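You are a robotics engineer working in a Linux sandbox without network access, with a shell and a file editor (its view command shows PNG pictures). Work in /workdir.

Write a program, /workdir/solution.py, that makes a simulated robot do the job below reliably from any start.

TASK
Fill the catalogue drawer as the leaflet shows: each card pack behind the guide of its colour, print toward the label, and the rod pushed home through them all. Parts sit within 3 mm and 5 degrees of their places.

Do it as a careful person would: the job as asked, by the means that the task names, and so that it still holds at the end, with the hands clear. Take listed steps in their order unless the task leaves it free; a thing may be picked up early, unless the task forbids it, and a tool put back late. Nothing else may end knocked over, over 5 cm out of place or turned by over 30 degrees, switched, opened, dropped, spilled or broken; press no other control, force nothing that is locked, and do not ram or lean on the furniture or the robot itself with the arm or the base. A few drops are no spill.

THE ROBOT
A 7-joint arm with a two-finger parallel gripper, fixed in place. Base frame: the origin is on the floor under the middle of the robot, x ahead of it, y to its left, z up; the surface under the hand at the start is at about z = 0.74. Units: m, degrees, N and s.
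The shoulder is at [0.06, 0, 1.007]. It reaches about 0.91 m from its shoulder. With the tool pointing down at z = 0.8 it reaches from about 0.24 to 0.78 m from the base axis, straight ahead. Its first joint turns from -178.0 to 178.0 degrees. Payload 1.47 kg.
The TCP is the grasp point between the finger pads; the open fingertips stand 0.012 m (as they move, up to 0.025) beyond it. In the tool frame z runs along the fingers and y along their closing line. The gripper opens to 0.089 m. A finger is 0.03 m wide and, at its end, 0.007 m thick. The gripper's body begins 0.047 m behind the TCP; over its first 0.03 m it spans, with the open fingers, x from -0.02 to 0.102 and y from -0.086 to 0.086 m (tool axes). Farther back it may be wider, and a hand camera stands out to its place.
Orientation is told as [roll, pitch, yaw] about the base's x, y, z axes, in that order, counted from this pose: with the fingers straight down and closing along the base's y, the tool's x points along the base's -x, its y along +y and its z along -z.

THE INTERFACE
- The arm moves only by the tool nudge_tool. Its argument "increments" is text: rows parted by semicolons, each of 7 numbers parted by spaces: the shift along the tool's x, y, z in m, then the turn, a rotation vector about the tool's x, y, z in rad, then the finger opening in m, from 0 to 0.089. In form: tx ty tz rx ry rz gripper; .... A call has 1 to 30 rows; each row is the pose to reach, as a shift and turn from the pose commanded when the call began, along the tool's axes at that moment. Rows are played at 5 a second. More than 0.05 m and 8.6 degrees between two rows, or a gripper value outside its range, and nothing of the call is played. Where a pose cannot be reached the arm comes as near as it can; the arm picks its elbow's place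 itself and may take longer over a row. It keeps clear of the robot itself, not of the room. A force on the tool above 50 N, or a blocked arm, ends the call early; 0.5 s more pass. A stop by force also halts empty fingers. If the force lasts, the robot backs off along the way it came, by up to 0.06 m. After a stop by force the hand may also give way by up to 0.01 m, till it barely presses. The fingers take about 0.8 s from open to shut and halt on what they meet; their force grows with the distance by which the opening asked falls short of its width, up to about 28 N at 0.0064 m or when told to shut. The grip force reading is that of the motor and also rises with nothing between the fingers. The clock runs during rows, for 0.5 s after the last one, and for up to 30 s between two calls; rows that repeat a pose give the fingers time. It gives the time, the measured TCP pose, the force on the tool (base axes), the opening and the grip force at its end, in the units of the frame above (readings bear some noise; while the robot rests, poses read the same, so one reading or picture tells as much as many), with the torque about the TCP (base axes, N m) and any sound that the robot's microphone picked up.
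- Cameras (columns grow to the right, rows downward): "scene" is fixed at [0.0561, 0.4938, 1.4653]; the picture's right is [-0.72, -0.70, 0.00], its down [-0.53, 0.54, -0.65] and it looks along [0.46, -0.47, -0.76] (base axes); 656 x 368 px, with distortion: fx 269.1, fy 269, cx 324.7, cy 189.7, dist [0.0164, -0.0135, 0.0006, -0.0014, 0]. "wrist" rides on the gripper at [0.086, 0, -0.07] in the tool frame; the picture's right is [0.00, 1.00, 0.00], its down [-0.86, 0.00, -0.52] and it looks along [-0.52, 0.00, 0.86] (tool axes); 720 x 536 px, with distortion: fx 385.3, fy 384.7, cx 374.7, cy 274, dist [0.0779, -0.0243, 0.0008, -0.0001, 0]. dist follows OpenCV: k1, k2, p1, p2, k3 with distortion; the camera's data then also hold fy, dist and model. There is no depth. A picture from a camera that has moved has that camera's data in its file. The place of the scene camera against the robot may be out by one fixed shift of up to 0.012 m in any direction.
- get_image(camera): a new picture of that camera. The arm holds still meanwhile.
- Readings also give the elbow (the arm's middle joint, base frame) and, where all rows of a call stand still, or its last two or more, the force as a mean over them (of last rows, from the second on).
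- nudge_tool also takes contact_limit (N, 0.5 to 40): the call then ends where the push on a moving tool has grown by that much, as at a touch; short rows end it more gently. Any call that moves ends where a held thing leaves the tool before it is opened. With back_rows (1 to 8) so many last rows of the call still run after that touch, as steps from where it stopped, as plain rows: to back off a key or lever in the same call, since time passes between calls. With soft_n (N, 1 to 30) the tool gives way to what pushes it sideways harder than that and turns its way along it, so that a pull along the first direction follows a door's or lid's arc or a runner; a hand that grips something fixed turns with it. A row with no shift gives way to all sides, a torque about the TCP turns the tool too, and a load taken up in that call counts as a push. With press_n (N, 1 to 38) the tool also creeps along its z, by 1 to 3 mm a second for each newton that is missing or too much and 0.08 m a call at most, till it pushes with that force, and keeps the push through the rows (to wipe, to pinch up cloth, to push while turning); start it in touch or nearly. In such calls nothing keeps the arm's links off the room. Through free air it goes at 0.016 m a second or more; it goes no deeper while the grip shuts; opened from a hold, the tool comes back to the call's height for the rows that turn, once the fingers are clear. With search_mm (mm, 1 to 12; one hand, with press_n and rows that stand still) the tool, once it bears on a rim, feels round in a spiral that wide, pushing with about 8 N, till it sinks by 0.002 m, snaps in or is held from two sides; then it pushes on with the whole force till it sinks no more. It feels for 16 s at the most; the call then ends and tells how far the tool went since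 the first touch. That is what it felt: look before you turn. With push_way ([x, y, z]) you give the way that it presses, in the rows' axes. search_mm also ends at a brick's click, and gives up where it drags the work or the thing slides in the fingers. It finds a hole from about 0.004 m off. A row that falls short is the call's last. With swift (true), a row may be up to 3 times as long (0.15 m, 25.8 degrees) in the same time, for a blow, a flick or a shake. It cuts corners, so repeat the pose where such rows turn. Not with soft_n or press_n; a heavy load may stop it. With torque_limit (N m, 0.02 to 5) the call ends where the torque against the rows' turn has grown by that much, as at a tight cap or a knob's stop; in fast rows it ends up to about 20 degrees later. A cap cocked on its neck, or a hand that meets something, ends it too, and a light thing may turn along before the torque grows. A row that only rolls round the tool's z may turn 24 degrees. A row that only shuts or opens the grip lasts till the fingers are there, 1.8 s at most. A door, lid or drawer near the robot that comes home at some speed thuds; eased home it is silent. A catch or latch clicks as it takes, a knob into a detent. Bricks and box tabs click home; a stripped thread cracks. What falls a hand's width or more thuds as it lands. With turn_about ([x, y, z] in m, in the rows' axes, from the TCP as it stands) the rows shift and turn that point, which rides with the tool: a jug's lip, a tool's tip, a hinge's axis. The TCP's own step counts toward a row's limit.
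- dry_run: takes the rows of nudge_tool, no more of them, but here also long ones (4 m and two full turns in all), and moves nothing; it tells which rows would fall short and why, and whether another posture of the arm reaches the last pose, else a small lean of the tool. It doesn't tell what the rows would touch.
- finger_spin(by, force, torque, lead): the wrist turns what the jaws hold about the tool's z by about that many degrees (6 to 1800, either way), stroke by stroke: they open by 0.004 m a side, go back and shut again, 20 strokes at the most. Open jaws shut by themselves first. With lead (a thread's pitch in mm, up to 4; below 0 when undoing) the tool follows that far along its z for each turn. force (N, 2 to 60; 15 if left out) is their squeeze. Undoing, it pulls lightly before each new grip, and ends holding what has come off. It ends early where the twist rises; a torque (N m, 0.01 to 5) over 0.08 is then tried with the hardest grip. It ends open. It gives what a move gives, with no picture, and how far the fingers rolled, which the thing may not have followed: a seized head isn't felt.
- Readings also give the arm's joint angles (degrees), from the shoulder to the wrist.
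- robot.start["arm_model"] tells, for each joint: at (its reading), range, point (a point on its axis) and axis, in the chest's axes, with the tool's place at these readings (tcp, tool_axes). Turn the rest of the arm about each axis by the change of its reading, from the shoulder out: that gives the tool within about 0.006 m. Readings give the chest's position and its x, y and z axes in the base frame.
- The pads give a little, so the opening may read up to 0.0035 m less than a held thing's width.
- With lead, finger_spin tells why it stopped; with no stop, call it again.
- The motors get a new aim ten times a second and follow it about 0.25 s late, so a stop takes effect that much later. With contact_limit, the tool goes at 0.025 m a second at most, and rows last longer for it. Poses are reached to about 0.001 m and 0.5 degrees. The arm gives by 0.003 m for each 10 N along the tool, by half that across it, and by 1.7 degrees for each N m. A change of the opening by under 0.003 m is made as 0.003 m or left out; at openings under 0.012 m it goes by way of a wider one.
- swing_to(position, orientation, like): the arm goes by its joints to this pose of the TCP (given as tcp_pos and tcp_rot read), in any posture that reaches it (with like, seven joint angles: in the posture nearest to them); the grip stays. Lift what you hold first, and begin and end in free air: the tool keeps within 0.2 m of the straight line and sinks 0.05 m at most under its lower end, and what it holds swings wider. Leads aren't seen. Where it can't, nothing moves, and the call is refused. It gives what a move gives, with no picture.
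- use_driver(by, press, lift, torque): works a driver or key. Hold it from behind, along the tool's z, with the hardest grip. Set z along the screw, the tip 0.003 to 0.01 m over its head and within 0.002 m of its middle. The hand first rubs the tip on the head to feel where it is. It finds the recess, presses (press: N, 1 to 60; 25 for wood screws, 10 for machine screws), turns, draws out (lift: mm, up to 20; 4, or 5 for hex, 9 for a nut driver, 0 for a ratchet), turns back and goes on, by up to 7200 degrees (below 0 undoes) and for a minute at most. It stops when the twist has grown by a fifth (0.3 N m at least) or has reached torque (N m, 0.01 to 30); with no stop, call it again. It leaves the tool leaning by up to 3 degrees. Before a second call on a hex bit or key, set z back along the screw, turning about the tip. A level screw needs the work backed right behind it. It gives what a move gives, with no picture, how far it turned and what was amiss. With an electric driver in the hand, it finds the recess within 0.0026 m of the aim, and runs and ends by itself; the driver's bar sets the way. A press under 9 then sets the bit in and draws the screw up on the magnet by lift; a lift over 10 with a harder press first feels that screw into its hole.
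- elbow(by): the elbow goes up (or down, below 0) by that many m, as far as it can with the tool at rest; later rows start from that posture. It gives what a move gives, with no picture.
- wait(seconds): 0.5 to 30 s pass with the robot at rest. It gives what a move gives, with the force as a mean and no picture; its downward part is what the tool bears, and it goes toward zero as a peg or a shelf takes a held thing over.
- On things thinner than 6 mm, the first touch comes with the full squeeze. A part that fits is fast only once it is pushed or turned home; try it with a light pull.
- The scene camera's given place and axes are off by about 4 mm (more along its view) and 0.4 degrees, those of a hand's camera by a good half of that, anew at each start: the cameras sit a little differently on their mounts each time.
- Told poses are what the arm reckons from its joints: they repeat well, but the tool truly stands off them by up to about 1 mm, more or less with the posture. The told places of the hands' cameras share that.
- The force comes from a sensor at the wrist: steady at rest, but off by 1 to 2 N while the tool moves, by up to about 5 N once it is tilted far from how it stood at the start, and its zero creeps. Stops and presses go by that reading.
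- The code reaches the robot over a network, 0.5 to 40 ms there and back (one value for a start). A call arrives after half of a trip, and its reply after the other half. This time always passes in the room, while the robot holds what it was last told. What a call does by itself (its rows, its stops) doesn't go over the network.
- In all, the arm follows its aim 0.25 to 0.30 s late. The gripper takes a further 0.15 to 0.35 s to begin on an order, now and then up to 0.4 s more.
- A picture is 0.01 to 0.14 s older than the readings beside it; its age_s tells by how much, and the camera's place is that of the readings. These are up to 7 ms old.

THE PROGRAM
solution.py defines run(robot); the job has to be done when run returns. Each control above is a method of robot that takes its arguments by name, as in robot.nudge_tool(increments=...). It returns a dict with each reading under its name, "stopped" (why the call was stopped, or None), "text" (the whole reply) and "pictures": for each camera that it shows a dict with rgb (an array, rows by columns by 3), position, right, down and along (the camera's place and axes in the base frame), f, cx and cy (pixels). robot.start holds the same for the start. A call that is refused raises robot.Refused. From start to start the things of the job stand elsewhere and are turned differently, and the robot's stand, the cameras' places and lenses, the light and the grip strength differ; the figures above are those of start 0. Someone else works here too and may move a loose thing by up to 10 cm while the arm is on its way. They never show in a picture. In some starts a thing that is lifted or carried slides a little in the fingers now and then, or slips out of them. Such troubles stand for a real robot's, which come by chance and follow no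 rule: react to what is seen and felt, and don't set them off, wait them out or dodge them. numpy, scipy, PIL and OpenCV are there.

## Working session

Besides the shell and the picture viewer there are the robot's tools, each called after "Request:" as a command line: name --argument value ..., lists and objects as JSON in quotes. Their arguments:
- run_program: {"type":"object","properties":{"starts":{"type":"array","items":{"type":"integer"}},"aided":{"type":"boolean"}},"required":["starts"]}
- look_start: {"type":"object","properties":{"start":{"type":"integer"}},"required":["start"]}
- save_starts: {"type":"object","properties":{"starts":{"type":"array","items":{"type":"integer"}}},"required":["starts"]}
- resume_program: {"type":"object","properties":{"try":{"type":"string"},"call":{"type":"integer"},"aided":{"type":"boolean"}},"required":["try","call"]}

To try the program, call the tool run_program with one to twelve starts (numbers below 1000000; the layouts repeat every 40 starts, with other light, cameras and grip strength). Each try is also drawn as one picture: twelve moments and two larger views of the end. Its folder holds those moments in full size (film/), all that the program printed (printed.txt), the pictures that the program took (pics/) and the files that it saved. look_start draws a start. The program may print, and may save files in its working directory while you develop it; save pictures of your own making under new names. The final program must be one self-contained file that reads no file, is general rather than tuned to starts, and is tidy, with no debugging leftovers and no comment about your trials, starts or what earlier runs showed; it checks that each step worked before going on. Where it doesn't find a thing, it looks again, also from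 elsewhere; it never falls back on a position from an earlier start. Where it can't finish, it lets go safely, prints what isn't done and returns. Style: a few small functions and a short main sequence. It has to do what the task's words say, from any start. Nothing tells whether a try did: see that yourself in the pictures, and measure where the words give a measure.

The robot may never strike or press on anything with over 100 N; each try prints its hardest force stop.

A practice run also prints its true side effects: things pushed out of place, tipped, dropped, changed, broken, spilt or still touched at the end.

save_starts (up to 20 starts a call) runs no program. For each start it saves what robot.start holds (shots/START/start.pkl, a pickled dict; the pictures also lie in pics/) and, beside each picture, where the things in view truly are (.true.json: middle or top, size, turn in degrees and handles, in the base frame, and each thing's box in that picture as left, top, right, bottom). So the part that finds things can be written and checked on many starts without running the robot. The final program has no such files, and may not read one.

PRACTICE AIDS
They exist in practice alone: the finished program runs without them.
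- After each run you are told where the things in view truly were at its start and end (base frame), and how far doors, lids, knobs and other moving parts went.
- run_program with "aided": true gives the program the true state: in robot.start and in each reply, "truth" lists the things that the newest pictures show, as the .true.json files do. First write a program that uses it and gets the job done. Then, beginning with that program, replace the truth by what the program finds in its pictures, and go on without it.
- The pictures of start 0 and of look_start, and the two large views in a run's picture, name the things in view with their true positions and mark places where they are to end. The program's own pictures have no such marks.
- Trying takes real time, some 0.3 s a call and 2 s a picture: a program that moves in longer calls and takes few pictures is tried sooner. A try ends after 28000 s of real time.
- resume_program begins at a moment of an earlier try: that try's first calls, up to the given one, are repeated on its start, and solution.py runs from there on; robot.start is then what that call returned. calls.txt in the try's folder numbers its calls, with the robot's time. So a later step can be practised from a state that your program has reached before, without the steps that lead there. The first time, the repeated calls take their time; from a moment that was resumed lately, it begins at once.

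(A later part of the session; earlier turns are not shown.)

```bash
cd /workdir && cat src/a_core.py src/c_arm.py
```

```text
import contextlib
import functools
import itertools

import cv2
import numpy as np
from scipy import fft
from scipy.optimize import linear_sum_assignment
from scipy.spatial.transform import Rotation

# Lengths are in mm and angles in degrees. A box is (x0, x1, y0, y1, z0, z1) in its thing's frame.
TABLE = 740.0
SLOTS = -90 + 32 * np.arange(7)
DRAWER = [(-144.5, -134, -73.5, 73.5, 0, 66), (-134, 108, 67.5, 73.5, 0, 66), (-134, 108, -73.5, -67.5, 0, 66),
          (108, 126, -78, 78, 0, 94), (-134, 108, -67.5, 67.5, 0, 14),
          *((x - 1.3, x + 1.3, y - 0.15, y + 0.15, 18, 54) for x in SLOTS for y in (-63.3, 63.3))]
RIBS_AND_PULL = [(-134, 108, 63.5, 67.5, 14, 64), (-134, 108, -67.5, -63.5, 14, 64), (126, 145, -3, 3, 43, 58)]
CONTENTS = [(-134, 108, -67, 67, 14, 108)]
PACK = [(-12, 12, -62.5, 62.5, 0, 75)]
FOLLOWER = [(-7, 7, -62.5, 62.5, 0, 78)]
GUIDE = [(-1, 1, -67, 67, 0, 75)]
PACK_STAND = [(-108, 108, -72, 72, 0, 18)]
GUIDE_STAND = [(-126, 126, -75.5, 75.5, 0, 26)]
ROD = [(-272, 0, -2.4, 2.4, -0.3, 0.3), (0, 20, -9, 9, -0.3, 0.3)]
REST = [(-228, -9, -20, 20, 0, 6), (-228, -216, -20, 20, 6, 29), (-21, -9, -20, 20, 6, 29)]
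LEAFLET = [(-210, 210, 12 * i, 170, 20 * i, 20 * i + 27) for i in range(13)]

# The leaflet's order, from the back of the drawer to its label, with the place of each guide's tab.
TABS = {'white': -42, 'purple': 42, 'orange': 0, 'blue': -42, 'yellow': 42, 'green': 0, 'red': -42}
# The red, green and blue of each part, up to the light's strength and cast.
PACKS = {'white pack': (95, 94, 92), 'purple pack': (80, 71, 85), 'orange pack': (96, 80, 61),
         'blue pack': (72, 79, 89), 'yellow pack': (95, 90, 64), 'green pack': (74, 84, 71),
         'red pack': (91, 65, 60), 'follower': (66, 51, 45)}
GUIDES = {'white guide': (73, 68, 64), 'purple guide': (52, 43, 57), 'orange guide': (75, 55, 35),
          'blue guide': (39, 45, 59), 'yellow guide': (81, 72, 37), 'green guide': (39, 52, 39),
          'red guide': (64, 39, 37)}
IN_THE_OPEN = {'white guide': (87, 84, 81), 'purple guide': (60, 48, 66), 'orange guide': (90, 64, 40),
               'blue guide': (46, 56, 71), 'yellow guide': (87, 78, 37), 'green guide': (56, 74, 56),
               'red guide': (82, 47, 44), 'rod': (83, 73, 49), **PACKS}
ON_TABLE = (5, 5, 0, 0, 0, 3)
CARRY, SWING = 185, 245
CAMERA = (86, 0, -70, -31.1, 0, 90)
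CELL = 4.0
GRID = np.stack(np.meshgrid(np.arange(-300, 1140, CELL), np.arange(-960, 960, CELL)), -1)


# ---------------------------------------------------------------- geometry

def pose(x=0.0, y=0.0, z=0.0, roll=0.0, pitch=0.0, yaw=0.0):
    matrix = np.eye(4)
    matrix[:3, :3] = Rotation.from_euler('xyz', [roll, pitch, yaw], degrees=True).as_matrix()
    matrix[:3, 3] = x, y, z
    return matrix


# Where a part can stand for a while, in the drawer's frame. A guide is too wide to stand level between the sides.
ON_FRONT, AGAINST_FRONT = pose(117, 0, 94), pose(88.5, 0, 14, pitch=12)
ASKEW = [AGAINST_FRONT @ pose(0, 25 * side, 30.5, roll=27 * side) for side in (1, -1)]


def inv(matrix):
    return np.linalg.inv(matrix)


def apply(matrix, points):
    return np.asarray(points, float) @ matrix[:3, :3].T + matrix[:3, 3]


def yaw_of(matrix):
    return np.degrees(np.arctan2(matrix[1, 0], matrix[0, 0]))


def wrap(angle):
    return (angle + 180) % 360 - 180


def azimuth(matrix):
    return np.degrees(np.arctan2(matrix[1, 3], matrix[0, 3]))


def angles_of(matrix):
    return Rotation.from_matrix(matrix[:3, :3]).as_euler('xyz', degrees=True)


def apart(first, second):
    return np.linalg.norm((first - second)[:3, 3])


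def lattice(xs, ys, zs):
    return np.stack(np.meshgrid(xs, ys, zs, indexing='ij'), -1).astype(float)


def cloud(xs, ys, zs):
    return lattice(xs, ys, zs).reshape(-1, 3)


def inside(boxes, points):
    boxes, points = np.asarray(boxes, float), points[..., None, :]
    return ((points > boxes[:, ::2]) & (points < boxes[:, 1::2])).all(-1).any(-1)


def lowest(boxes, frame):
    return frame[2, 3] + (np.reshape(boxes, (-1, 3, 2)) * frame[2, :3, None]).min(2).sum(1).min()


def ranges(boxes, eye, rays):
    """After how many of its lengths each ray from the eye enters one of the boxes."""
    boxes, rays = np.asarray(boxes, float), rays[..., None, :] + 1e-9
    low, high = (boxes[:, ::2] + 0.05 - eye) / rays, (boxes[:, 1::2] - 0.05 - eye) / rays
    enter, leave = np.minimum(low, high).max(-1), np.maximum(low, high).min(-1)
    return np.where((enter < leave) & (leave > 0), enter, np.inf).min(-1)


def outline(boxes, step=3.0):
    """Points along the outer edges of a body made of boxes, and the direction of the edge at each."""
    points, directions = [], []
    for box in np.reshape(boxes, (-1, 3, 2)).astype(float):
        for a, b, c in ((0, 1, 2), (1, 2, 0), (2, 0, 1)):
            count = int((box[a, 1] - box[a, 0]) / step)
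            edge = np.zeros((2, 2, count, 3))
            edge[..., a] = np.linspace(*box[a], 2 * count + 1)[1::2]
            edge[..., b], edge[..., c] = box[b][:, None, None], box[c][:, None]
            edge, axes = edge.reshape(-1, 3), np.eye(3)
            filled = sum(inside(boxes, edge + 0.2 * (i * axes[b] + j * axes[c])) for i in (-1, 1) for j in (-1, 1))
            points.append(edge[filled == 1])
            directions.append(np.tile(axes[a], (len(points[-1]), 1)))
    return np.vstack(points), np.vstack(directions)


class Thing:
    """A rigid thing: its boxes, and its pose on the table or on the thing that carries it."""

    def __init__(self, name, boxes, place, carrier=None, faint=()):
        self.name, self.boxes, self.place, self.carrier, self.faint = name, boxes, place, carrier, faint
        self.colour, self.misses, self.fumbles, self.nudges = None, 0, 0, 0

    @property
    def solid(self):
        return [*self.boxes, *self.faint]

    @property
    def pose(self):
        return self.place if self.carrier is None else self.carrier.pose @ self.place

    @property
    def size(self):
        return np.ptp(np.reshape(self.boxes[0], (3, 2)), axis=1)

    @property
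    def middle(self):
        return apply(self.pose, np.reshape(self.boxes[0], (3, 2)).mean(1))

    def move_to(self, target):
        self.place = target if self.carrier is None else inv(self.carrier.pose) @ target

    def hand_over(self, carrier):
        where, self.carrier = self.pose, carrier
        self.move_to(where)

    def load(self, things):
        return [thing for thing in things if thing.carrier is self]

    def meets(self, boxes, frame, margin):
        """Tells whether boxes at a pose come within a margin of the thing: whether no axis parts them."""
        own, other = (np.reshape(body, (-1, 3, 2)) for body in (self.solid, boxes))
        frame = inv(self.pose) @ frame
        sides = frame[:3, :3].T
        axes = np.vstack([np.eye(3), sides, np.cross(np.eye(3)[:, None], sides).reshape(9, 3)]).T
        gaps = np.abs((apply(frame, other.mean(2)) - own.mean(2)[:, None]) @ axes)
        spans = (np.ptp(own, axis=2) @ np.abs(axes))[:, None] + np.ptp(other, axis=2) @ np.abs(sides @ axes)
        return (gaps <= spans / 2 + margin * np.linalg.norm(axes, axis=0) + 1e-6).all(2).any()

    def edges(self, things):
        """The outline of the thing and of what it carries."""
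        pieces = [(np.eye(4), *outline(self.boxes))] + [(t.place, *outline(t.boxes)) for t in self.load(things)]
        return (np.vstack([apply(place, points) for place, points, _ in pieces]),
                np.vstack([directions @ place[:3, :3].T for place, _, directions in pieces]))


# ---------------------------------------------------------------- vision

class View:
    """A picture of the wrist camera. The mount is the camera's error on the hand, shared by all views."""

    def __init__(self, picture, mount, opening=89.0):
        self.rgb = cv2.GaussianBlur(np.sqrt(picture['rgb'].astype(np.float32) / 255), (0, 0), 0.8)
        self.told = np.eye(4)
        self.told[:3] = np.column_stack([picture['right'], picture['down'], picture['along'],
                                         1000 * np.array(picture['position'])])
        self.lens, self.mount = picture, mount
        self.free = np.zeros(self.rgb.shape[:2], np.uint8)
        self.free[4:-4, 4:-4] = 1
        for side in (-1, 1):
            inner, outer = side * (opening / 2 - 3), side * (opening / 2 + 14)
            corners = [(x, y, z) for x in (-18, 18) for y, z in
                       ((inner, 28 - 0.0018 * opening ** 2), (outer, 28 - 0.0018 * opening ** 2),
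                        (inner, -35), (outer + side * 22, -35))]
            pixels = self.pixels(apply(inv(pose(*CAMERA)), corners))
            cv2.fillConvexPoly(self.free, cv2.convexHull(pixels.astype(np.int32)), 0)

    @property
    def pose(self):
        return self.told @ pose(*self.mount)

    def pixels(self, local):
        k1, k2, p1, p2, _ = self.lens['dist']
        x, y = (np.clip(local[..., i] / np.maximum(local[..., 2], 1), -1.5, 1.5) for i in (0, 1))
        r = x * x + y * y
        radial = 1 + k1 * r + k2 * r * r
        return np.stack([(x * radial + 2 * p1 * x * y + p2 * (r + 2 * x * x)) * self.lens['f'] + self.lens['cx'],
                         (y * radial + 2 * p2 * x * y + p1 * (r + 2 * y * y)) * self.lens['fy'] + self.lens['cy']], -1)

    def project(self, points):
        return self.pixels(apply(inv(self.pose), points))

    def sample(self, pixels, image=None):
        image = self.rgb if image is None else image
        grid = np.float32(pixels if pixels.ndim == 3 else pixels[None])
        values = cv2.remap(image, grid[..., 0], grid[..., 1], cv2.INTER_LINEAR)
        return values if pixels.ndim == 3 else values[0]

    def sees(self, points, things):
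        seen = self.sample(self.project(points), self.free) > 0
        for thing in things:
            back = inv(thing.pose)
            eye = apply(back, self.pose[:3, 3])
            seen[seen] = ranges(thing.solid, eye, apply(back, points[seen]) - eye) > 1
        return seen


def match_edges(view, points, directions, reach):
    """For points on expected edges: the pixel of the nearby edge in the picture, the normal, and its strength."""
    pixels = view.project(points)
    along = view.project(points + directions) - pixels
    along /= np.linalg.norm(along, axis=1, keepdims=True) + 1e-9
    normal = along[:, ::-1] * [1, -1]
    offsets = np.arange(-reach - 1, reach + 1.1, 0.5)
    line = pixels[:, None] + offsets[:, None] * normal[:, None]
    profile = sum(view.sample(line + shift * along[:, None]) for shift in (-2, -1, 0, 1, 2)) / 5
    slope = np.linalg.norm(profile[:, 2:] - profile[:, :-2], axis=2)
    before, middle, after = slope[:, :-2], slope[:, 1:-1], slope[:, 2:]
    peaks = np.where((middle >= before) & (middle > after), middle, 0)
    best = np.arange(len(points)), np.argmax(np.sqrt(peaks) / (1 + (offsets[2:-2] / reach) ** 2), axis=1)
    between = 0.25 * (before - after)[best] / np.minimum((before - 2 * middle + after)[best], -1e-6)
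    found = pixels + (offsets[2:-2][best[1]] + np.clip(between, -0.25, 0.25))[:, None] * normal
    return found, normal, peaks[best]


def fit(thing, views, things, freedom, reaches=(6, 4, 3, 2, 2), calibrate=False):
    """Moves a thing, with what it carries, until its edges lie on those in the views.

    freedom is how far each of its six coordinates may be off. Returns the share of edges that were found."""
    start, mount = thing.pose, views[0].mount
    points, directions = thing.edges(things)
    spread = np.r_[freedom, np.array([3, 3, 3, 0.3, 0.3, 0.3]) * calibrate]
    free, state, mount_before = np.flatnonzero(spread), np.zeros(12), mount.copy()

    def errors(values):
        frame, camera = start @ pose(*values[:6]), pose(*(mount_before + values[6:]))
        return np.concatenate([((view.pixels(apply(inv(view.told @ camera) @ frame, p)) - found) * normal).sum(1)
                               for view, p, found, normal, _ in matches])

    for reach in reaches:
        matches, lengthwise, frame = [], [], thing.pose
        for view in views:
            seen = view.sees(apply(frame, points), things)
            if seen.any():
                matches.append((view, points[seen], *match_edges(
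                    view, apply(frame, points[seen]), directions[seen] @ frame[:3, :3].T, reach)))
                lengthwise.append(np.abs(directions[seen, 0]) > 0.5)
        if sum(len(match[1]) for match in matches) < 20:
            return 0.0
        strength = np.concatenate([match[4] for match in matches])
        for _ in range(3):
            error = errors(state)
            jacobian = np.column_stack([(errors(state + 0.01 * np.eye(12)[i]) - error) / 0.01 for i in free])
            weight = 0.2 * np.minimum(strength / 0.04, 1) ** 2 / (1 + (error / (0.3 * reach)) ** 2) ** 2
            state[free] -= np.linalg.solve(jacobian.T @ (weight[:, None] * jacobian) + np.diag(spread[free] ** -2.0),
                                           jacobian.T @ (weight * error) + state[free] / spread[free] ** 2)
        thing.move_to(start @ pose(*state[:6]))
        mount[:] = mount_before + state[6:]
    good, lengthwise = (np.abs(errors(state)) < 1.2) & (strength > 0.012), np.concatenate(lengthwise)
    share = min((good[group].sum() + 10 * good.mean()) / (group.sum() + 10) for group in (lengthwise, ~lengthwise))
    return share * min(len(good) / 30, 1)


def best_fit(thing, views, things, freedom=ON_TABLE, shifts=((0,), (0, 5), (0, -5), (5,), (-5,)), **options):
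    """The best of several fits, each begun with another shift, as edges that lie close together can be mixed up."""
    mount = views[0].mount
    start, mount_before, fits = thing.place, mount.copy(), []
    for shift in shifts:
        thing.place, mount[:] = start @ pose(*shift), mount_before
        fits.append((fit(thing, views, things, freedom, **options), thing.place, mount.copy()))
        if fits[-1][0] > 0.85:
            break
    quality, thing.place, mount[:] = max(fits, key=lambda result: result[0] + 0.03 * (result is fits[0]))
    return quality
np.set_printoptions(precision=1, suppress=True, linewidth=200)  # dbg
LOG = []  # dbg
def log(*a): print(*a, file=open('log.txt', 'a' if LOG else 'w')); LOG.append(0)  # dbg
SNAPS = []  # dbg
def snap(tag, arm, desk):  # dbg
    import pickle  # dbg
    SNAPS.append((tag, arm.count, arm.mount.copy(), arm.pose, arm.aim, arm.width, [(t.name, t.boxes, t.pose, 'hand' if t.carrier is arm else t.carrier and desk.things.index(t.carrier), t.faint) for t in desk.things]))  # dbg
    pickle.dump(SNAPS, open('snaps.pkl', 'wb'))  # dbg
    pickle.dump({t.name: t.colour for t in desk.things}, open('colours.pkl', 'wb'))  # dbg
from b_find import *


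# ---------------------------------------------------------------- the arm

class Failed(Exception):
    """A step that didn't work."""


class Dropped(Failed):
    """What the fingers held has left them."""


def fingertips(x, y, z, heading, lean):
    """The tool's pose with the fingertips at a point, the camera toward the heading, and the fingers leaning that way."""
    return pose(x, y, z, 0, 180 + lean, 180 + heading) @ pose(z=-25)


def heading_of(tool):
    """The tool's heading, counted so that the last joint stays within its range."""
    return azimuth(tool) + wrap(np.degrees(np.arctan2(tool[0, 1], -tool[1, 1])) - azimuth(tool))


def between(start, end, step):
    """Poses along the straight way from one pose of the tool to another."""
    first, last = heading_of(start), heading_of(end)
    rest = [Rotation.from_matrix((pose(yaw=-h) @ p)[:3, :3]) for h, p in ((first, start), (last, end))]
    turn, shift = (rest[1] * rest[0].inv()).as_rotvec(), (end - start)[:3, 3]
    count = int(max(np.linalg.norm(shift) / step, (abs(last - first) + np.degrees(np.linalg.norm(turn))) / 8)) + 1
    path = []
    for share in np.arange(1, count + 1) / count:
        path.append(pose(*start[:3, 3] + share * shift, yaw=first + share * (last - first)))
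        path[-1][:3, :3] = path[-1][:3, :3] @ (Rotation.from_rotvec(share * turn) * rest[0]).as_matrix()
    return path


def raised(tool, height):
    """The same pose, lifted until the fingertips are at least that high over the table."""
    return pose(z=max(TABLE + height - apply(tool, (0, 0, 25))[2], 0)) @ tool


def backed(tool, distance):
    """The same pose, drawn back upward in the plane between the fingers."""
    up = (0, 0, 1) - tool[2, 1] * tool[:3, 1]
    return pose(*distance * up / np.linalg.norm(up)) @ tool


class Arm:
    def __init__(self, robot):
        self.robot, self.state, self.mount = robot, robot.start, np.zeros(6)
        self.aim, self.opening, self.held = self.pose, 89.0, 0.0
        self.model = {key: np.array(value, float) for key, value in robot.start['arm_model'].items()}

    @property
    def pose(self):
        return pose(*1000 * np.array(self.state['tcp_pos']), *self.state['tcp_rot']) @ pose(pitch=180)

    @property
    def width(self):
        return 1000 * self.state['width']

    def forward(self, angles):
        """The tool's place and axes at these joint angles, and a point and the axis of each joint."""
        turns = Rotation.from_rotvec(self.model['axis'] * (angles - self.model['at'])[:, None], degrees=True)
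        turn, shift, points, axes = np.eye(3), np.array(self.state['chest position']), [], []
        for joint, point, axis in zip(turns.as_matrix(), self.model['point'], self.model['axis']):
            points.append(turn @ point + shift)
            axes.append(turn @ axis)
            turn, shift = turn @ joint, shift + turn @ (point - joint @ point)
        return turn @ self.model['tcp'] + shift, turn @ self.model['tool_axes'].T, np.array(points), np.array(axes)

    def posture(self, tool):
        """Joint angles for a pose of the tool, with the elbow up and a little reach to spare; None if there are none."""
        goal = apply(pose(yaw=azimuth(tool)), (8, 0, 0)) + tool[:3, 3]
        angles = np.array([azimuth(tool), 10, 0, 110, 0, 70, azimuth(tool) - heading_of(tool)])
        for _ in range(30):
            place, turn, points, axes = self.forward(angles)
            error = np.r_[goal / 1000 - place, 0.3 * Rotation.from_matrix(tool[:3, :3] @ turn.T).as_rotvec()]
            if np.linalg.norm(error) < 0.001:
                return angles
            jacobian = np.vstack([np.cross(axes, place - points).T, 0.3 * axes.T]) * (1, 1, 0, 1, 1, 1, 1)
            change = np.degrees(jacobian.T @ np.linalg.solve(jacobian @ jacobian.T + 1e-4 * np.eye(6), error))
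            angles = np.clip(angles + change * min(1, 25 / np.abs(change).max()), *(self.model['range'] + (7, -7)).T)
        return None

    def reaches(self, *tools):
        return all(self.posture(tool) is not None for tool in tools)

    def play(self, path, **options):
        """Follows a list of poses. Returns False if the arm was stopped or fell short."""
        for first in range(0, len(path), 30):
            steps = [inv(self.aim) @ tool for tool in path[first:first + 30]]
            rows = [(*step[:3, 3] / 1000, *Rotation.from_matrix(step[:3, :3]).as_rotvec(), self.opening / 1000)
                    for step in steps]
            self.state = self.robot.nudge_tool(
                increments=';'.join(' '.join(f'{value:.6f}' for value in row) for row in rows), **options)
            self.aim = self.aim @ steps[-1]
            if self.held and self.width < (self.held + self.opening) / 2:
                log('DROPPED', str(self.state['stopped'])[:18], self.pose[:3, 3], self.state['time_s'], self.state['text'].splitlines()[-2][:14])  # dbg
                self.aim, self.held = self.pose, 0.0
                raise Dropped('a part slipped out of the fingers')
            if self.state['stopped'] or apart(self.aim, self.pose) > 8:
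                log('  stop', str(self.state['stopped'])[11:34], (self.aim - self.pose)[:3, 3], self.state['force'])  # dbg
                self.aim = self.pose
                return False
        return True

    def move(self, *goals, step=40, **options):
        legs = zip((self.aim,) + goals, goals)
        return self.play([tool for start, end in legs for tool in between(start, end, step)], **options)

    def lifted(self, tool, height):
        """The same pose lifted to a height, or nearly so at the end of the arm's reach."""
        options = [raised(tool, z) for z in range(height, min(height, CARRY) - 25, -12)]
        return next(filter(self.reaches, options), options[0])

    def travel(self, goal, height=CARRY):
        """Goes to a pose in free air by way of a safe height, and brings the elbow up again if it has strayed."""
        above = self.lifted(goal, height)
        arrived = self.move(self.lifted(self.aim, height), above)
        like = self.posture(above)
        if like is not None and (not arrived or abs(self.state['joint angles'][2]) > 20):
            log('  swing', arrived, self.state['joint angles'], like)  # dbg
            with contextlib.suppress(self.robot.Refused):
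                self.state = self.robot.swing_to(position=(above[:3, 3] / 1000).tolist(), like=like.tolist(),
                                                 orientation=angles_of(above @ pose(pitch=180)).tolist())
                self.aim = above
        if not self.move(goal):
            raise Failed('the arm could not get there')
        drift = (self.pose - self.aim)[:3, 3]
        if np.linalg.norm(drift) > 1.2:
            self.aim = pose(*0.7 * drift) @ self.aim

    def grip(self, opening):
        self.opening, self.held = opening, 0.0
        self.play([self.aim] * 3)
        self.held = self.width if self.width > opening + 1 else 0.0

    def take(self, thing, grip, width):
        """Shuts the fingers at a grip on a thing, lightly if on its edges. Tells whether they hold its width."""
        self.grip(width - 3 if width > 70 else 0)
        log('   gripped', round(self.width, 1), self.state['gripper_force'], self.state['force'])  # dbg
        if not self.held or abs(self.width - width) > 1.5 + width / 30:
            return False
        error = inv(self.pose) @ thing.pose @ grip
        thing.carrier, thing.place = self, pose(error[0, 3], 0, error[2, 3], pitch=angles_of(error)[1]) @ inv(grip)
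        return True

    def picture(self):
        self.count = getattr(self, 'count', 0) + 1  # dbg
        return View(self.robot.get_image(camera='wrist')['pictures']['wrist'], self.mount, self.width)

    def look(self, point, heading=None, distance=330, slant=0):
        """Takes a picture of a point from above, or at a slant from the side of the heading."""
        heading = azimuth(pose(*point)) if heading is None else heading
        for lean in sorted((28, 20, 10, 0, 40, 50), key=lambda lean: abs(24 - slant - lean)):
            camera = pose(*point, 0, 180 + lean, 180 + heading) @ pose(0, 0, 0, *CAMERA[3:]) @ pose(z=-distance)
            if self.reaches(camera @ inv(pose(*CAMERA))):
                self.opening = self.opening if self.held else 89.0
                self.travel(camera @ inv(pose(*CAMERA)), SWING)
                return [self.picture()]
        return []
```

```bash
cd /workdir && cat src/b_find.py src/d_job.py src/e_parts.py src/g_room.py; cat tmp/lv.py; ls runs/038_start4 runs/038_start4/film
```

```text
from a_core import *


def edge_field(view, pixels):
    """The strength and direction of edges, as complex numbers with twice the angle of the edge's normal."""
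    image = view.sample(pixels, cv2.GaussianBlur(view.rgb, (0, 0), 1))
    slope = (cv2.Sobel(image, -1, 1, 0) + 1j * cv2.Sobel(image, -1, 0, 1)) / 8
    field = (slope ** 2).sum(-1)
    return field / (np.abs(field) + 0.025 ** 2)


def whiteness(view, pixels):
    darkest = view.rgb.min(2)
    return np.clip(5 * (view.sample(pixels, darkest) / np.median(darkest) - 1.1), 0, 1)


def top_view(views, height, feature):
    """A feature of the pictures, laid on the level plane at a height and averaged over the views."""
    total, count = 0, 0.5
    points = np.dstack([GRID, np.full(GRID.shape[:2], TABLE + height)])
    for view in views:
        pixels = view.project(points)
        seen = cv2.erode(view.sample(pixels, view.free), np.ones((3, 3)))
        total, count = total + seen * feature(view, pixels), count + seen
    return total / count


def best_place(layers, allowed, yaws=range(0, 360, 3)):
    """The pose on the table at which the layers, each (map, points, weights, order of the angle), agree best."""
    best, place = -np.inf, None
    spectra = [fft.fft2(np.complex64(layer[0])) for layer in layers]
    for yaw in yaws:
        product = 0
        for spectrum, (_, points, weights, order) in zip(spectra, layers):
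            kernel = np.zeros(allowed.shape, np.complex64)
            columns, rows = np.rint(apply(pose(yaw=yaw), points)[:, :2] / CELL).astype(int).T
            np.add.at(kernel, (rows, columns), weights * np.exp(1j * order * np.radians(yaw)))
            product = product + spectrum * fft.fft2(kernel).conj()
        score = np.where(allowed, fft.ifft2(product).real, -np.inf)
        peak = np.unravel_index(np.argmax(score), score.shape)
        if score[peak] > best:
            best, place = score[peak], pose(*GRID[peak], TABLE, yaw=yaw)
    return place


def search(thing, views, things, *where):
    """Finds a thing, with what it carries, by its level edges."""
    points, directions = thing.edges(things)
    heights = np.where(np.abs(directions[:, 2]) < 0.5, 4 * np.round(points[:, 2] / 4), 0)
    levels = [heights == h for h in np.unique(heights) if h > 7 and np.sum(heights == h) > 40]
    weights = -(directions[:, 0] + 1j * directions[:, 1]) ** 2 / np.sum(levels)
    layers = [(top_view(views, points[on, 2].mean(), edge_field), points[on], weights[on], 2) for on in levels]
    thing.move_to(best_place(layers, *where))
    fit(thing, views, things, ON_TABLE, reaches=(8, 6, 4))
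    return best_fit(thing, views, things)


def near(place, radius):
    return np.linalg.norm(GRID - place[:2, 3], axis=2) < radius


def find_leaflet(views, allowed):
    points = cloud(range(-228, 229, 4), range(-16, 32, 4), 0)
    paper = (np.abs(points[:, 0]) < 210) & (points[:, 1] >= 0)
    weights = np.where(paper, 1 / paper.sum(), -1 / (~paper).sum())
    return best_place([(top_view(views, 10, whiteness), points, weights, 0)], allowed)


def colour_of(part, views, things):
    box = part.boxes[0]
    across, heights = ((-1.2, 1.2), (64, 68, 72)) if box[1] < 2 else ((-3, 0, 3), box[5] + 0.1)
    points = apply(part.pose, cloud(across, range(-56, 57, 8), heights))
    samples = [view.sample(view.project(points))[view.sees(points, things)] for view in views]
    return np.median(np.vstack([np.ones(3), *samples]), axis=0)


def print_contrast(pack, side, views, things):
    """How strongly a title stands out on one face of a pack, in each view that shows the face well."""
    patch = lattice(12.2 * side, side * np.arange(-54, -10), np.arange(53, 74))[0]
    points, contrasts = apply(pack.pose, patch), []
    for view in views:
        eye = apply(inv(pack.pose), view.pose[:3, 3]) - (0, 0, 60)
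        if side * eye[0] > 0.3 * np.linalg.norm(eye) and view.sees(points.reshape(-1, 3), things).all():
            face = view.sample(view.project(points)).mean(2)
            ink = (face[:, :4].max(1) + face[:, -4:].max(1)) / 2 - face[:, 6:-6].mean(1)
            contrasts.append(ink.mean() / face.mean())
    return contrasts


def name_parts(parts, views, things, palette):
    """Gives each part the name and shape that go with its colour. Returns the worst colour error."""
    colours = [colour_of(part, views, things) for part in parts]
    ratios = np.log(colours)[:, None] - np.log(list(palette.values()))
    ratios -= ratios.mean((0, 1))
    errors = np.linalg.norm(ratios - 0.7 * ratios.mean(2, keepdims=True), axis=2)
    rows, columns = linear_sum_assignment(errors)
    for part, colour, column in zip(parts, colours, columns):
        part.name, part.colour = list(palette)[column], colour
        if part.name == 'follower':
            part.boxes = FOLLOWER
    return errors[rows, columns].max()


def turn_round(parts):
    for part in parts:
        part.place = part.place @ pose(yaw=180)


def face_packs(stand, views, things):
    """Turns the parts of a pack stand so that their x axes point out of the printed faces."""
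    packs = [part for part in stand.load(things) if part.name != 'follower']
    front, back = (np.median([c for pack in packs for c in print_contrast(pack, side, views, things)] or [0.02])
                   for side in (1, -1))
    log('print', round(front, 3), round(back, 3))  # dbg
    if back > front:
        turn_round(stand.load(things))


def tab_shows(guide, turn, views, things):
    """The share of a tab's upper edge that the views show, with the guide turned by so much."""
    rim = Thing('tab', [(*guide.boxes[1][:4], 93.5, 94)], guide.pose @ pose(yaw=turn))
    return fit(rim, views, [thing for thing in things if thing is not guide], (1, 0, 0, 0, 0, 0), (3, 2))


def face_guides(stand, views, things):
    """Adds the tabs, and turns the guides so that their tabs are on the sides that the leaflet shows."""
    guides = stand.load(things)
    for guide in guides:
        middle = TABS[guide.name.split()[0]]
        guide.boxes = GUIDE + [(-1, 1, middle - 22.5, middle + 22.5, 75, 94)]
    if sum(tab_shows(guide, 180, views, []) - tab_shows(guide, 0, views, []) for guide in guides) > 0:
        turn_round(guides)
from c_arm import *

# The hand's body in the tool's frame, and the lengths of a finger with its thickness there.
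HAND = [(-20, 20, -70, 70, -77, -47), (20, 104, -45, 45, -90, -47), (-48, 48, -48, 48, -295, -100)]
FINGER = {(8, 25): 7, (-22, 8): 14, (-32, -22): 17.5, (-42, -32): 24.5, (-64, -42): 42}


def shortening(opening):
    """How much the fingers draw back as they open."""
    return np.interp(opening, (40, 60, 75, 89), (0, 3.6, 7.7, 13))


def clear(tool, opening, things, but=None):
    """Tells whether the hand is clear of the table and the things at this pose."""
    fingers = [(-15, 15, *sorted((side * opening / 2, side * (opening / 2 + thickness))), *length - shortening(opening))
               for side in (-1, 1) for length, thickness in FINGER.items()]
    close = [thing for thing in things if apart(thing.pose, tool) < 450]
    return lowest(HAND, tool) > TABLE + 10 and lowest(fingers, tool) > TABLE and not any(
        thing is not but and thing.meets(fingers, tool, 1.5) or thing.meets(HAND, tool, 5) for thing in close)


# ---------------------------------------------------------------- finding things

class Desk:
    """What is known about the things on the table."""

    def __init__(self):
        self.drawer = Thing('drawer', DRAWER, pose(), faint=RIBS_AND_PULL)
        self.rest = Thing('rod rest', REST, pose())
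        self.rod = Thing('rod', ROD, pose(z=32), self.rest)
        self.leaflet = Thing('leaflet', LEAFLET, pose())
        self.stands, self.things = [], [self.drawer, self.rest, self.rod]
        for name, base, part, count, pitch in [('guide stand', GUIDE_STAND, GUIDE, 7, 36)] + \
                2 * [('pack stand', PACK_STAND, PACK, 4, 56)]:
            stand = Thing(name, base, pose())
            self.stands.append(stand)
            self.things += [stand] + [Thing('part', part, pose(pitch * (slot - (count - 1) / 2), 0, 6), stand)
                                      for slot in range(count)]

    def part(self, name):
        return next(thing for thing in self.things if thing.name == name)

    def without(self, part):
        return [thing for thing in self.things if thing is not part]


def sweep(arm, azimuths, radius):
    if azimuth(arm.pose) > np.mean(azimuths):
        azimuths = azimuths[::-1]
    return [view for angle in azimuths
            for view in arm.look(apply(pose(yaw=angle), (radius, 0, TABLE)), distance=520)]


def close_views(arm, thing):
    """Pictures of a thing from both its ends, and for the drawer with the hand turned both ways."""
    if thing.name == 'rod rest':
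        return arm.look(apply(thing.pose, (-120, 0, 30)))
    views = []
    for side in (-1, 1):
        point = apply(thing.pose, (side * {'pack stand': 110, 'guide stand': 70}.get(thing.name, 0), 0, 60))
        views += arm.look(point, azimuth(thing.pose) + side * 65 * (thing.name == 'drawer'), distance=300)
    return views


def survey(arm, views):
    """Finds everything in the views and in closer ones. Returns None if something isn't found."""
    desk, free = Desk(), np.ones(GRID.shape[:2], bool)
    for thing in [desk.drawer, *desk.stands, desk.rest]:
        family = [thing] + thing.load(desk.things)
        search(thing, views, family, free & near(desk.drawer.pose, 450) if thing is desk.rest else free)
        close = close_views(arm, thing)
        views += close
        search(thing, views, family, free & near(thing.pose, 150 if thing is not desk.rest else 300))
        best_fit(thing, views, family, reaches=(8, 6, 4, 3, 2, 2), calibrate=thing is desk.drawer)
        quality = best_fit(thing, close, family) if close else 0
        log(thing.name, round(quality, 2), thing.pose[:2, 3], round(yaw_of(thing.pose), 1), arm.mount)  # dbg
        if quality < 0.4:
            return None
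        free &= ~near(thing.pose, 100)
    guide_stand, *pack_stands = desk.stands
    worst = max(name_parts(guide_stand.load(desk.things), views, desk.things, GUIDES),
                name_parts([p for stand in pack_stands for p in stand.load(desk.things)], views, desk.things, PACKS))
    log('colours', worst, [t.name for t in desk.things if t.carrier])  # dbg
    if worst > 0.25:
        return None
    face_guides(guide_stand, views, desk.things)
    for stand in pack_stands:
        face_packs(stand, views, desk.things)
    desk.leaflet.move_to(find_leaflet(views, near(desk.drawer.pose, 380)))
    log('leaflet', desk.leaflet.pose[:2, 3], yaw_of(desk.leaflet.pose))  # dbg
    desk.things.append(desk.leaflet)
    return desk


def find_everything(arm):
    views = [arm.picture()]
    arm.travel(fingertips(*arm.pose[:2, 3], TABLE + 330, azimuth(arm.pose), 0), height=330)
    arm.robot.elbow(by=0.2)
    for azimuths, radius in (((-50, -25, 0, 25, 50), 600), ((-85, -62, -37, -12, 12, 37, 62, 85), 680),
                             ((-75, -50, -25, 0, 25, 50, 75), 520)):
        views += sweep(arm, azimuths, radius)
        desk = survey(arm, views)
        if desk:
            return desk
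        views = []
    raise Failed('the things of the job were not found')


def stands_still(arm, desk, thing, view):
    """Fits a thing on the table to a new picture. If it has been moved, finds it anew and returns False."""
    before = thing.pose
    quality = best_fit(thing, [view], desk.things)
    log('  ', thing.name, round(quality, 2), (inv(before) @ thing.pose)[:2, 3], round(yaw_of(inv(before) @ thing.pose), 1))  # dbg
    if quality > 0.48 and apart(before, thing.pose) < 4:
        return True
    thing.move_to(before)
    find_again(arm, desk, thing)
    return apart(before, thing.pose) < 2 and abs(yaw_of(inv(before) @ thing.pose)) < 1


def find_again(arm, desk, thing):
    """Looks for a thing round the place where it stood, if need be from several sides."""
    before, views = thing.pose, []
    for x, y in ((0, 0), (-90, -60), (90, -60), (0, 90)):
        views += arm.look(apply(before, (x, y, 60)), distance=360)
        quality = search(thing, views, desk.things, near(before, 150), yaw_of(before) + np.arange(-60, 61, 3)) \
            if views else 0
        log('AGAIN', thing.name, round(quality, 2), (inv(before) @ thing.pose)[:2, 3], round(yaw_of(inv(before) @ thing.pose), 1))  # dbg
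        snap('again', arm, desk)  # dbg
        if quality > 0.6 - 0.05 * len(views):
            return
    raise Failed(f'the {thing.name} was not found again')
from d_job import *


# ---------------------------------------------------------------- guides and packs

def place_of(name):
    """Where a part belongs, in the drawer's frame."""
    if name == 'follower':
        return pose(-126.5, 0, 14)
    colour, kind = name.split()
    return pose(SLOTS[list(TABS).index(colour)] - (15.2 if colour == 'white' else 16) * (kind == 'pack'), 0, 14)


def height_for(part):
    """How high the fingertips go with a part: one that lay loose may hang down from them."""
    return SWING if part.carrier is None else CARRY


def can_take(arm, desk, part, grip, width):
    tool = part.pose @ grip
    return tool[2, 2] < -0.15 and clear(tool, width + 4, desk.things, part) and \
        all(clear(backed(tool, distance), width + 10, desk.things) for distance in (0, 20, 45)) and \
        arm.reaches(tool, raised(backed(tool, 60), height_for(part)))


def ranked(options, effort, failures):
    """The options from easy to hard, shuffled a little after each failure so that it isn't just repeated."""
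    random = np.random.default_rng(failures)
    return sorted(options, key=lambda option: effort(option) + random.uniform(0, 15 * failures))


def plan_grip(arm, desk, part):
    """The best pose of the tool on a part, and how far above its place the part has to be let go; or None."""
    (thickness, _, top), goal = part.size, desk.drawer.pose @ place_of(part.name)
    turns = {side: max(abs(heading_of(place @ fingertips(0, 0, 0, 90 * side, 0)) - azimuth(place))
                       for place in (part.pose, goal)) for side in (1, -1)}
    options = itertools.product((1, -1), (-50, -40, -30, -20, -15, -10, 0, 10, 15, 20, 30, 40, 50),
                                (0, -3, 3, -20, 20, -38, 38, -44, 44, -50, 50))

    def effort(option):
        side, lean, y = option
        slant = 1 + (part.pose @ fingertips(0, 0, 0, 90 * side, lean))[2, 2]
        return abs(lean - 4) + abs(y) / 2 + max(turns[side] - 90, 0) / 2 + 100 * slant ** 2

    for depth, (side, lean, y) in itertools.product((36, 27, 19, 11), ranked(options, effort, part.fumbles)):
        grip = fingertips(0, y, top - depth, 90 * side, lean)
        lifts = (z for z in range(37) if clear(pose(z=z) @ goal @ grip, thickness + 6, desk.things, part))
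        if clear(pose(z=36) @ goal @ grip, thickness + 6, desk.things, part) and \
                can_take(arm, desk, part, grip, thickness) and \
                arm.reaches(goal @ grip, raised(goal @ grip, height_for(part))):
            return grip, next(lifts)
    return None


def see_in_stand(arm, desk, part, grip):
    """Looks at a part from over its grip. Tells whether it stands in its stand."""
    for _ in range(3):
        arm.opening = 89.0
        arm.travel(raised(part.pose @ grip, CARRY))
        view = arm.picture()
        if stands_still(arm, desk, part.carrier, view):
            quality = fit(part, [view], desk.things, (1.5, 1 * ('guide' not in part.name), 0, 0, 1, 1), (4, 3, 2))
            snap(part.name, arm, desk)  # dbg
            log('   part', round(quality, 2))  # dbg
            part.move_to(pose(*apply(part.pose, (0, 0, 60))[:2], TABLE + 6, yaw=yaw_of(part.pose)))
            return quality > 0.4
    return False


def fetch(arm, part, grip, width):
    """Takes a part and draws it out. Returns False if the hand meets something or doesn't get hold of the part."""
    log(part.name, 'grip', apply(grip, (0, 0, 25)), angles_of(grip), 't', arm.state['time_s'])  # dbg
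    tool, opening = part.pose @ grip, width + 10
    arm.opening = opening
    arm.travel(backed(tool, 60), height_for(part))
    arm.move(tool, step=5, contact_limit=5)
    held = apart(arm.pose, tool) < 7 and arm.take(part, grip, width)
    if not held:
        part.fumbles += 1
        arm.grip(opening)
    arm.move(backed(arm.aim, 30), step=8)
    return held


def set_down(arm, desk, part, place):
    """Stands the held part at a place in the drawer's frame and draws the hand back."""
    tool = desk.drawer.pose @ place @ inv(part.place)
    arm.travel(raised(pose(z=35) @ tool, 150), SWING)
    arm.move(pose(z=-4) @ tool, step=3, contact_limit=3)
    log('SET DOWN', part.name, (arm.pose - tool)[:3, 3], arm.state['force'])  # dbg
    arm.grip(arm.held + 10)
    part.carrier, part.place = None, desk.drawer.pose @ place
    arm.move(arm.aim @ pose(z=-60), step=10)


def hold_at(desk, part, x=0.0, y=0.0, z=0.0, tilt=0.0):
    """The tool's pose with the held part off its place, its foot at height z and tilted about its leading corner."""
    half, x = part.boxes[0][3], place_of(part.name)[0, 3] + x
    return desk.drawer.pose @ pose(x, y + half, z, -tilt) @ pose(y=-half) @ inv(part.place)


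def offset(desk, part):
    """Where a part is, from its place."""
    return inv(desk.drawer.pose @ place_of(part.name)) @ part.pose


def see_hold(desk, part, view):
    """Fits the held part to a picture, and tells whether it fits. Only a pack's top shows how it has slid."""
    held = part.place
    if 'pack' in part.name:
        shifts = [(0, y + 1.2 * roll, 0, roll) for roll in (0, -5, 5, -10, 10) for y in (0, -6, 6)]
        quality = best_fit(part, [view], desk.things, (1, 4, 3, 3, 0, 0.5), shifts, reaches=(12, 8, 4, 3))
        fits = quality > (0.6 if apart(held, part.place) < 2 else 0.7)
    else:
        fits = fit(part, [view], desk.things, (1.5, 0, 0, 0, 0, 0.4), reaches=(8, 5, 3, 2)) > 0.45
    log('   hand', round(quality, 2) if 'pack' in part.name else fits, (inv(held) @ part.place)[:3, 3], angles_of(inv(held) @ part.place))  # dbg
    if not fits:
        part.place = held
    return fits


def lower_guide(arm, desk, guide, bottom):
    """Sets one corner of the held guide into its groove, feels for the groove's end, and levels the guide."""
    at = functools.partial(hold_at, desk, guide)
    arm.move(at(0, -1.8, 105, 5), step=10)
    for x, touch in ((0, 1.5), (0.45, 2.5), (-0.45, 2.5)):
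        if not arm.move(at(2 * x, -1.8, 68, 5), step=5, contact_limit=4):
            return
        if arm.move(at(2 * x, -1.8, 62, 5), at(x, -1.8, 58, 5), step=2, contact_limit=5) and \
                not arm.move(at(x, 4, 58, 5), step=0.8, contact_limit=touch):
            y = apply(offset(desk, guide), (0, 67, 0))[1] - 67
            log('   corner True', x, round(y, 1))  # dbg
            if abs(y) < 3 and arm.move(at(x, y + 1, 55, 4), at(x, y + 0.6, 49), step=2, contact_limit=8):
                arm.move(at(x, y + 0.3, bottom), step=5, contact_limit=8)
                return


def lower_block(arm, desk, part, bottom):
    """Lowers the follower, or a pack past its guide's label. If it lands on a side, tries a little beside that."""
    at = functools.partial(hold_at, desk, part)
    aside, x = (0, 0, 0.8, -0.8)[part.misses % 4], 2 if part.name == 'follower' else 0.5
    arm.move(at(aside, 0, 112), step=10)
    if arm.move(at(aside, 0, 102), at(1.2, 0, 96), at(1.2, 0, 85), at(x, 0, 69), step=4, contact_limit=5):
        for y in (0, 2, -2, 4, -4):
            if arm.move(at(x, y, 68), at(x, y, 58), at(0, y, bottom), step=4, contact_limit=5):
                log('   beside', y)  # dbg
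                return


def put(arm, desk, part, lift):
    """Puts the held part into its place. Returns False if it has slid in the fingers or catches."""
    for _ in range(4):
        arm.travel(raised(hold_at(desk, part), CARRY))
        view = arm.picture()
        snap(part.name, arm, desk)  # dbg
        if stands_still(arm, desk, desk.drawer, view):
            break
    if see_hold(desk, part, view) or 'pack' not in part.name:
        (lower_guide if 'guide' in part.name else lower_block)(arm, desk, part, 14.5 + lift)
    log('   down', offset(desk, part)[:3, 3], angles_of(offset(desk, part)), arm.state['force'])  # dbg
    if offset(desk, part)[2, 3] > max(lift + 3, 25):
        return False
    arm.grip(part.size[0] + 6)
    part.carrier, part.place = desk.drawer, place_of(part.name)
    arm.move(raised(arm.aim, 125), step=15)
    return True


def put_aside(arm, desk, part):
    """Stands the held part at the drawer's front, where it can be taken anew."""
    def effort(place):
        tool = desk.drawer.pose @ place @ inv(part.place)
        return not arm.reaches(tool, pose(z=50) @ tool), place[0, 0] < 0, -tool[:2, 2] @ tool[:2, 3]

    log('CAUGHT', part.name, offset(desk, part)[2, 3].round(1))  # dbg
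    part.misses += 1
    arm.move(raised(arm.aim, 140), step=8)
    set_down(arm, desk, part, min(ASKEW if 'guide' in part.name else (ON_FRONT, ON_FRONT @ pose(yaw=180)), key=effort))


def is_seated(arm, desk, part):
    """Looks at a part from the front, where its height shows."""
    place = place_of(part.name)
    arm.opening = 89.0
    arm.travel(pose(*45 * desk.drawer.pose[:3, 0]) @ raised(arm.aim, CARRY))
    view = arm.picture()
    stands_still(arm, desk, desk.drawer, view)
    quality = fit(part, [view], desk.things, (3, 2, 3, 1, 1, 1))
    snap(part.name, arm, desk)  # dbg
    shift = offset(desk, part)
    log('   placed', round(quality, 2), shift[:3, 3], angles_of(shift))  # dbg
    seated = quality > 0.5 and apart(place, part.place) < 2.8
    part.place = place @ pose(*shift[:2, 3] * seated * ('guide' not in part.name))
    return seated


def press_down(arm, desk, part):
    """Presses on a part near both its ends with the shut fingers. Tells whether it is at its full depth then."""
    gaps = []
    for y in (-45, 45, -45):
        top = max(box[5] for box in part.boxes if box[2] < y < box[3])
        tools = [part.pose @ fingertips(0, y, top + 15 * np.sin(np.radians(lean)), heading, lean)
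                 for lean in (0, 15, 30) for heading in (90, -90)]
        tool = next((tool for tool in tools if arm.reaches(tool, raised(tool, 150))), None)
        if tool is None:
            return False
        arm.opening = 0
        arm.travel(raised(tool, 150), 150)
        arm.move(pose(z=-3) @ tool, step=3, contact_limit=6)
        gaps.append((arm.pose - tool)[2, 3])
    log('PRESSED', part.name, np.round(gaps, 1))  # dbg
    arm.move(raised(arm.aim, 150), step=15)
    return np.abs(gaps[1:]).max() < 2.5
from f_rod import *


# ---------------------------------------------------------------- making room

def handles(desk, thing):
    """Where the fingers can hold the empty drawer or a filled stand: each what they hold, their opening and pose."""
    if thing is desk.drawer:
        return [(thing, 30, fingertips(22, y, 34, heading, lean))
                for lean in (0, 15, -15) for y in (68.5, -68.5) for heading in (0, 180)]
    return [(part, part.size[0] + 14, part.place @ fingertips(0, 0, 40, heading, lean))
            for lean in (0, 15) for part in thing.load(desk.things) for heading in (90, -90)]


def drag(arm, desk, thing, goal):
    """Brings the drawer or a stand to a place nearby, and looks where it has come to stand."""
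    if not stands_still(arm, desk, thing, *arm.look(apply(thing.pose, (0, 0, 60)))):
        return

    def effort(handle):
        tool = thing.pose @ handle[2]
        return np.hypot(*tool[:2, 3]) + abs(heading_of(tool) - azimuth(tool)) + 3000 * tool[2, 2]

    for held, opening, grip in sorted(handles(desk, thing), key=effort):
        if clear(thing.pose @ grip, opening, desk.things, held) and \
                arm.reaches(*(raised(place @ grip, z) for z in (0, 130) for place in (thing.pose, goal))):
            break
    else:
        raise Failed(f'the {thing.name} cannot be shifted')
    log('drag', thing.name, held.name, (inv(thing.pose) @ goal)[:2, 3], round(yaw_of(inv(thing.pose) @ goal)), angles_of(grip))  # dbg
    lift = pose(z=12 * (held is thing))
    arm.opening = opening
    arm.travel(raised(thing.pose @ grip, 120))
    if arm.move(thing.pose @ grip, step=5, contact_limit=5):
        arm.grip(0)
        with contextlib.suppress(Dropped):
            if arm.held and arm.move(lift @ arm.aim, lift @ goal @ grip, goal @ grip, step=4):
                thing.move_to(goal)
        log('   dragged', arm.state['force'], arm.state['ft_torque'])  # dbg
        arm.grip(opening)
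    arm.move(raised(arm.aim, 120), step=15)
    find_again(arm, desk, thing)


def nearest_place(desk, thing, home, suits):
    """The free place for a thing, nearest to its home, that suits with a little to spare; None if there is none."""
    start = thing.pose
    others = [other for other in (desk.drawer, desk.rest, desk.rod, desk.leaflet, *desk.stands) if other is not thing]
    moves = sorted((move for move in itertools.product(range(-40, 41, 10), range(-40, 41, 10), range(-26, 27, 2))
                    if np.hypot(*move[:2]) < 43), key=lambda move: np.hypot(*move[:2]) + 2 * abs(move[2]))

    def fits(place):
        thing.move_to(place)
        good = not any(other.meets(thing.solid, place, 6) for other in others) and suits()
        thing.move_to(start)
        return good

    return next((home @ pose(x, y, yaw=turn) for x, y, turn in moves
                 if all(fits(home @ pose(x, y + error, yaw=turn)) for error in (3, -3))), None)


def arrange(arm, desk, thing, *wishes):
    """Shifts a thing a little, if need be, so that the first of the wishes holds that can be met."""
    home, slack = thing.pose, np.eye(4)
    for _ in range(5):
        for suits in wishes:
            if suits():
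                return
            goal = nearest_place(desk, thing, home, suits)
            if goal is not None:
                drag(arm, desk, thing, goal @ slack)
                slack = inv(thing.pose) @ goal @ slack if apart(thing.pose, goal @ slack) < 10 else np.eye(4)
                break
        else:
            break
    raise Failed(f'there is no good place for the {thing.name}')


def make_room(arm, desk):
    """Sees to it that all parts and their places are within reach, and that the rod has a free way."""
    def within_reach(places, lean):
        grips = [fingertips(0, -lean * side, 50, 90 * side, lean) for side in (1, -1)]
        return any(arm.reaches(*(raised(place @ grip, CARRY) for place in places)) for grip in grips)

    def drawer_suits(yielding):
        return lambda: plan_rod(arm, desk, yielding) and all(
            within_reach([desk.drawer.pose @ place_of(name)], 10) for name in ('follower', 'red guide'))

    def stand_suits(stand, yielding):
        return lambda: plan_rod(arm, desk, yielding) and all(
            any(within_reach([part.pose, desk.drawer.pose @ place_of(part.name)], lean) for lean in (10, 0, 20, 30))
            for part in stand.load(desk.things))

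    arrange(arm, desk, desk.drawer, drawer_suits(()), drawer_suits(desk.stands))
    for number, stand in enumerate(desk.stands):
        arrange(arm, desk, stand, stand_suits(stand, desk.stands[number + 1:]))
# usage: lv.py run k  -> the 4 views of the k-th 'located' snap (negative from the end) with overlay of loose parts
from dbg import *
from d_job import Desk
run=sys.argv[1]; P=pics(run); S=pickle.load(open(f'/workdir/runs/{run}/snaps.pkl','rb'))
i=[n for n,s in enumerate(S) if s[0]=='located'][int(sys.argv[2])]
desk,tag,count,mount,tool,width=load_desk(run,i,Desk)
loose=[t for t in desk.things if t.carrier is None and (t.name.split()[-1] in('guide','pack','follower','rod'))]
ims=[draw(View(P[c],mount,width),desk.things,loose,s=1,mask=False) for c in range(count-3,count+1)]
cv2.imwrite('/workdir/tmp/a.png',np.vstack([np.hstack(ims[:2]),np.hstack(ims[2:])]))
runs/038_start4:
calls.txt
colours.pkl
film
film.png
log.txt
pics
printed.txt
snaps.pkl
solution.py

runs/038_start4/film:
00_0s.png
01_11s.png
02_34s.png
03_55s.png
04_69s.png
05_89s.png
06_109s.png
07_121s.png
08_137s.png
09_154s.png
10_193s.png
11_204s.png
```

```bash
cd /workdir/tmp && python lv.py 038_start4 -1 && cp a.png a4.png && python lv.py 038_start217 -1 && cp a.png a217.png; tail -5 ../runs/038_start4/log.txt | cut -c1-200; cat dbg.py
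```

```text
DROPPED forced release [ 570.9 -406.   889.3] 144.0 chest position
LOCATED rod 0.71 0 [ 571.5 -474.9  749.7] [ -0.   -1.5 -89.8]
  swing True [-23.7, 34.2, -28.7, 66.2, 15.9, 83.3, 70.9] [-41.8  33.8   0.   63.   -0.   83.2  78.9]
LOCATED rod 0.5 0 [ 574.5 -448.9  728.4] [  0.    6.9 -88.7]
LOCATED rod 0.71 0 [ 571.7 -475.   751.5] [  0.   -4.1 -90. ]
import sys; sys.path.insert(0,'/workdir/src'); sys.path.insert(0,'/workdir/tmp')
from a_core import *
from data import *
import data
np.set_printoptions(precision=2,suppress=True,linewidth=170)
def draw(v,things,only=None,s=2,mask=True):
    im=cv2.resize(v.lens['rgb'][:,:,::-1],None,fx=s,fy=s,interpolation=cv2.INTER_CUBIC).copy()
    for t in (only or things):
        p,d=outline(t.boxes); P=apply(t.pose,p); ok=v.sees(P,things)
        for x,y in v.project(P[ok]): cv2.circle(im,(int(((x+.5)*s-.5)*16),int(((y+.5)*s-.5)*16)),12,(0,255,0),-1,cv2.LINE_AA,4)
    if mask:
        c,_=cv2.findContours(v.free,cv2.RETR_LIST,cv2.CHAIN_APPROX_SIMPLE); cv2.drawContours(im,[(k*s).astype(np.int32) for k in c],-1,(255,0,255),1)
    return im
def tpose(t,z=TABLE): return pose(t['centre'][0]*1e3,t['centre'][1]*1e3,z,yaw=t['yaw'])
import pickle
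def load_desk(run,i,Desk):
    S=pickle.load(open(f'/workdir/runs/{run}/snaps.pkl','rb')); tag,count,mount,tool,aim,width,L=S[i]
    desk=Desk(); desk.things.append(desk.leaflet)
    for t,(n,b,p,c,f) in zip(desk.things,L): t.name,t.boxes,t.faint,t.carrier,t.place=n,b,f,None,p
    for t,(n,b,p,c,f) in zip(desk.things,L):
        if c is not None: t.carrier=desk.things[c] if isinstance(c,int) else Thing('hand',[],tool); t.move_to(p)
    return desk,tag,count,mount,tool,width
```

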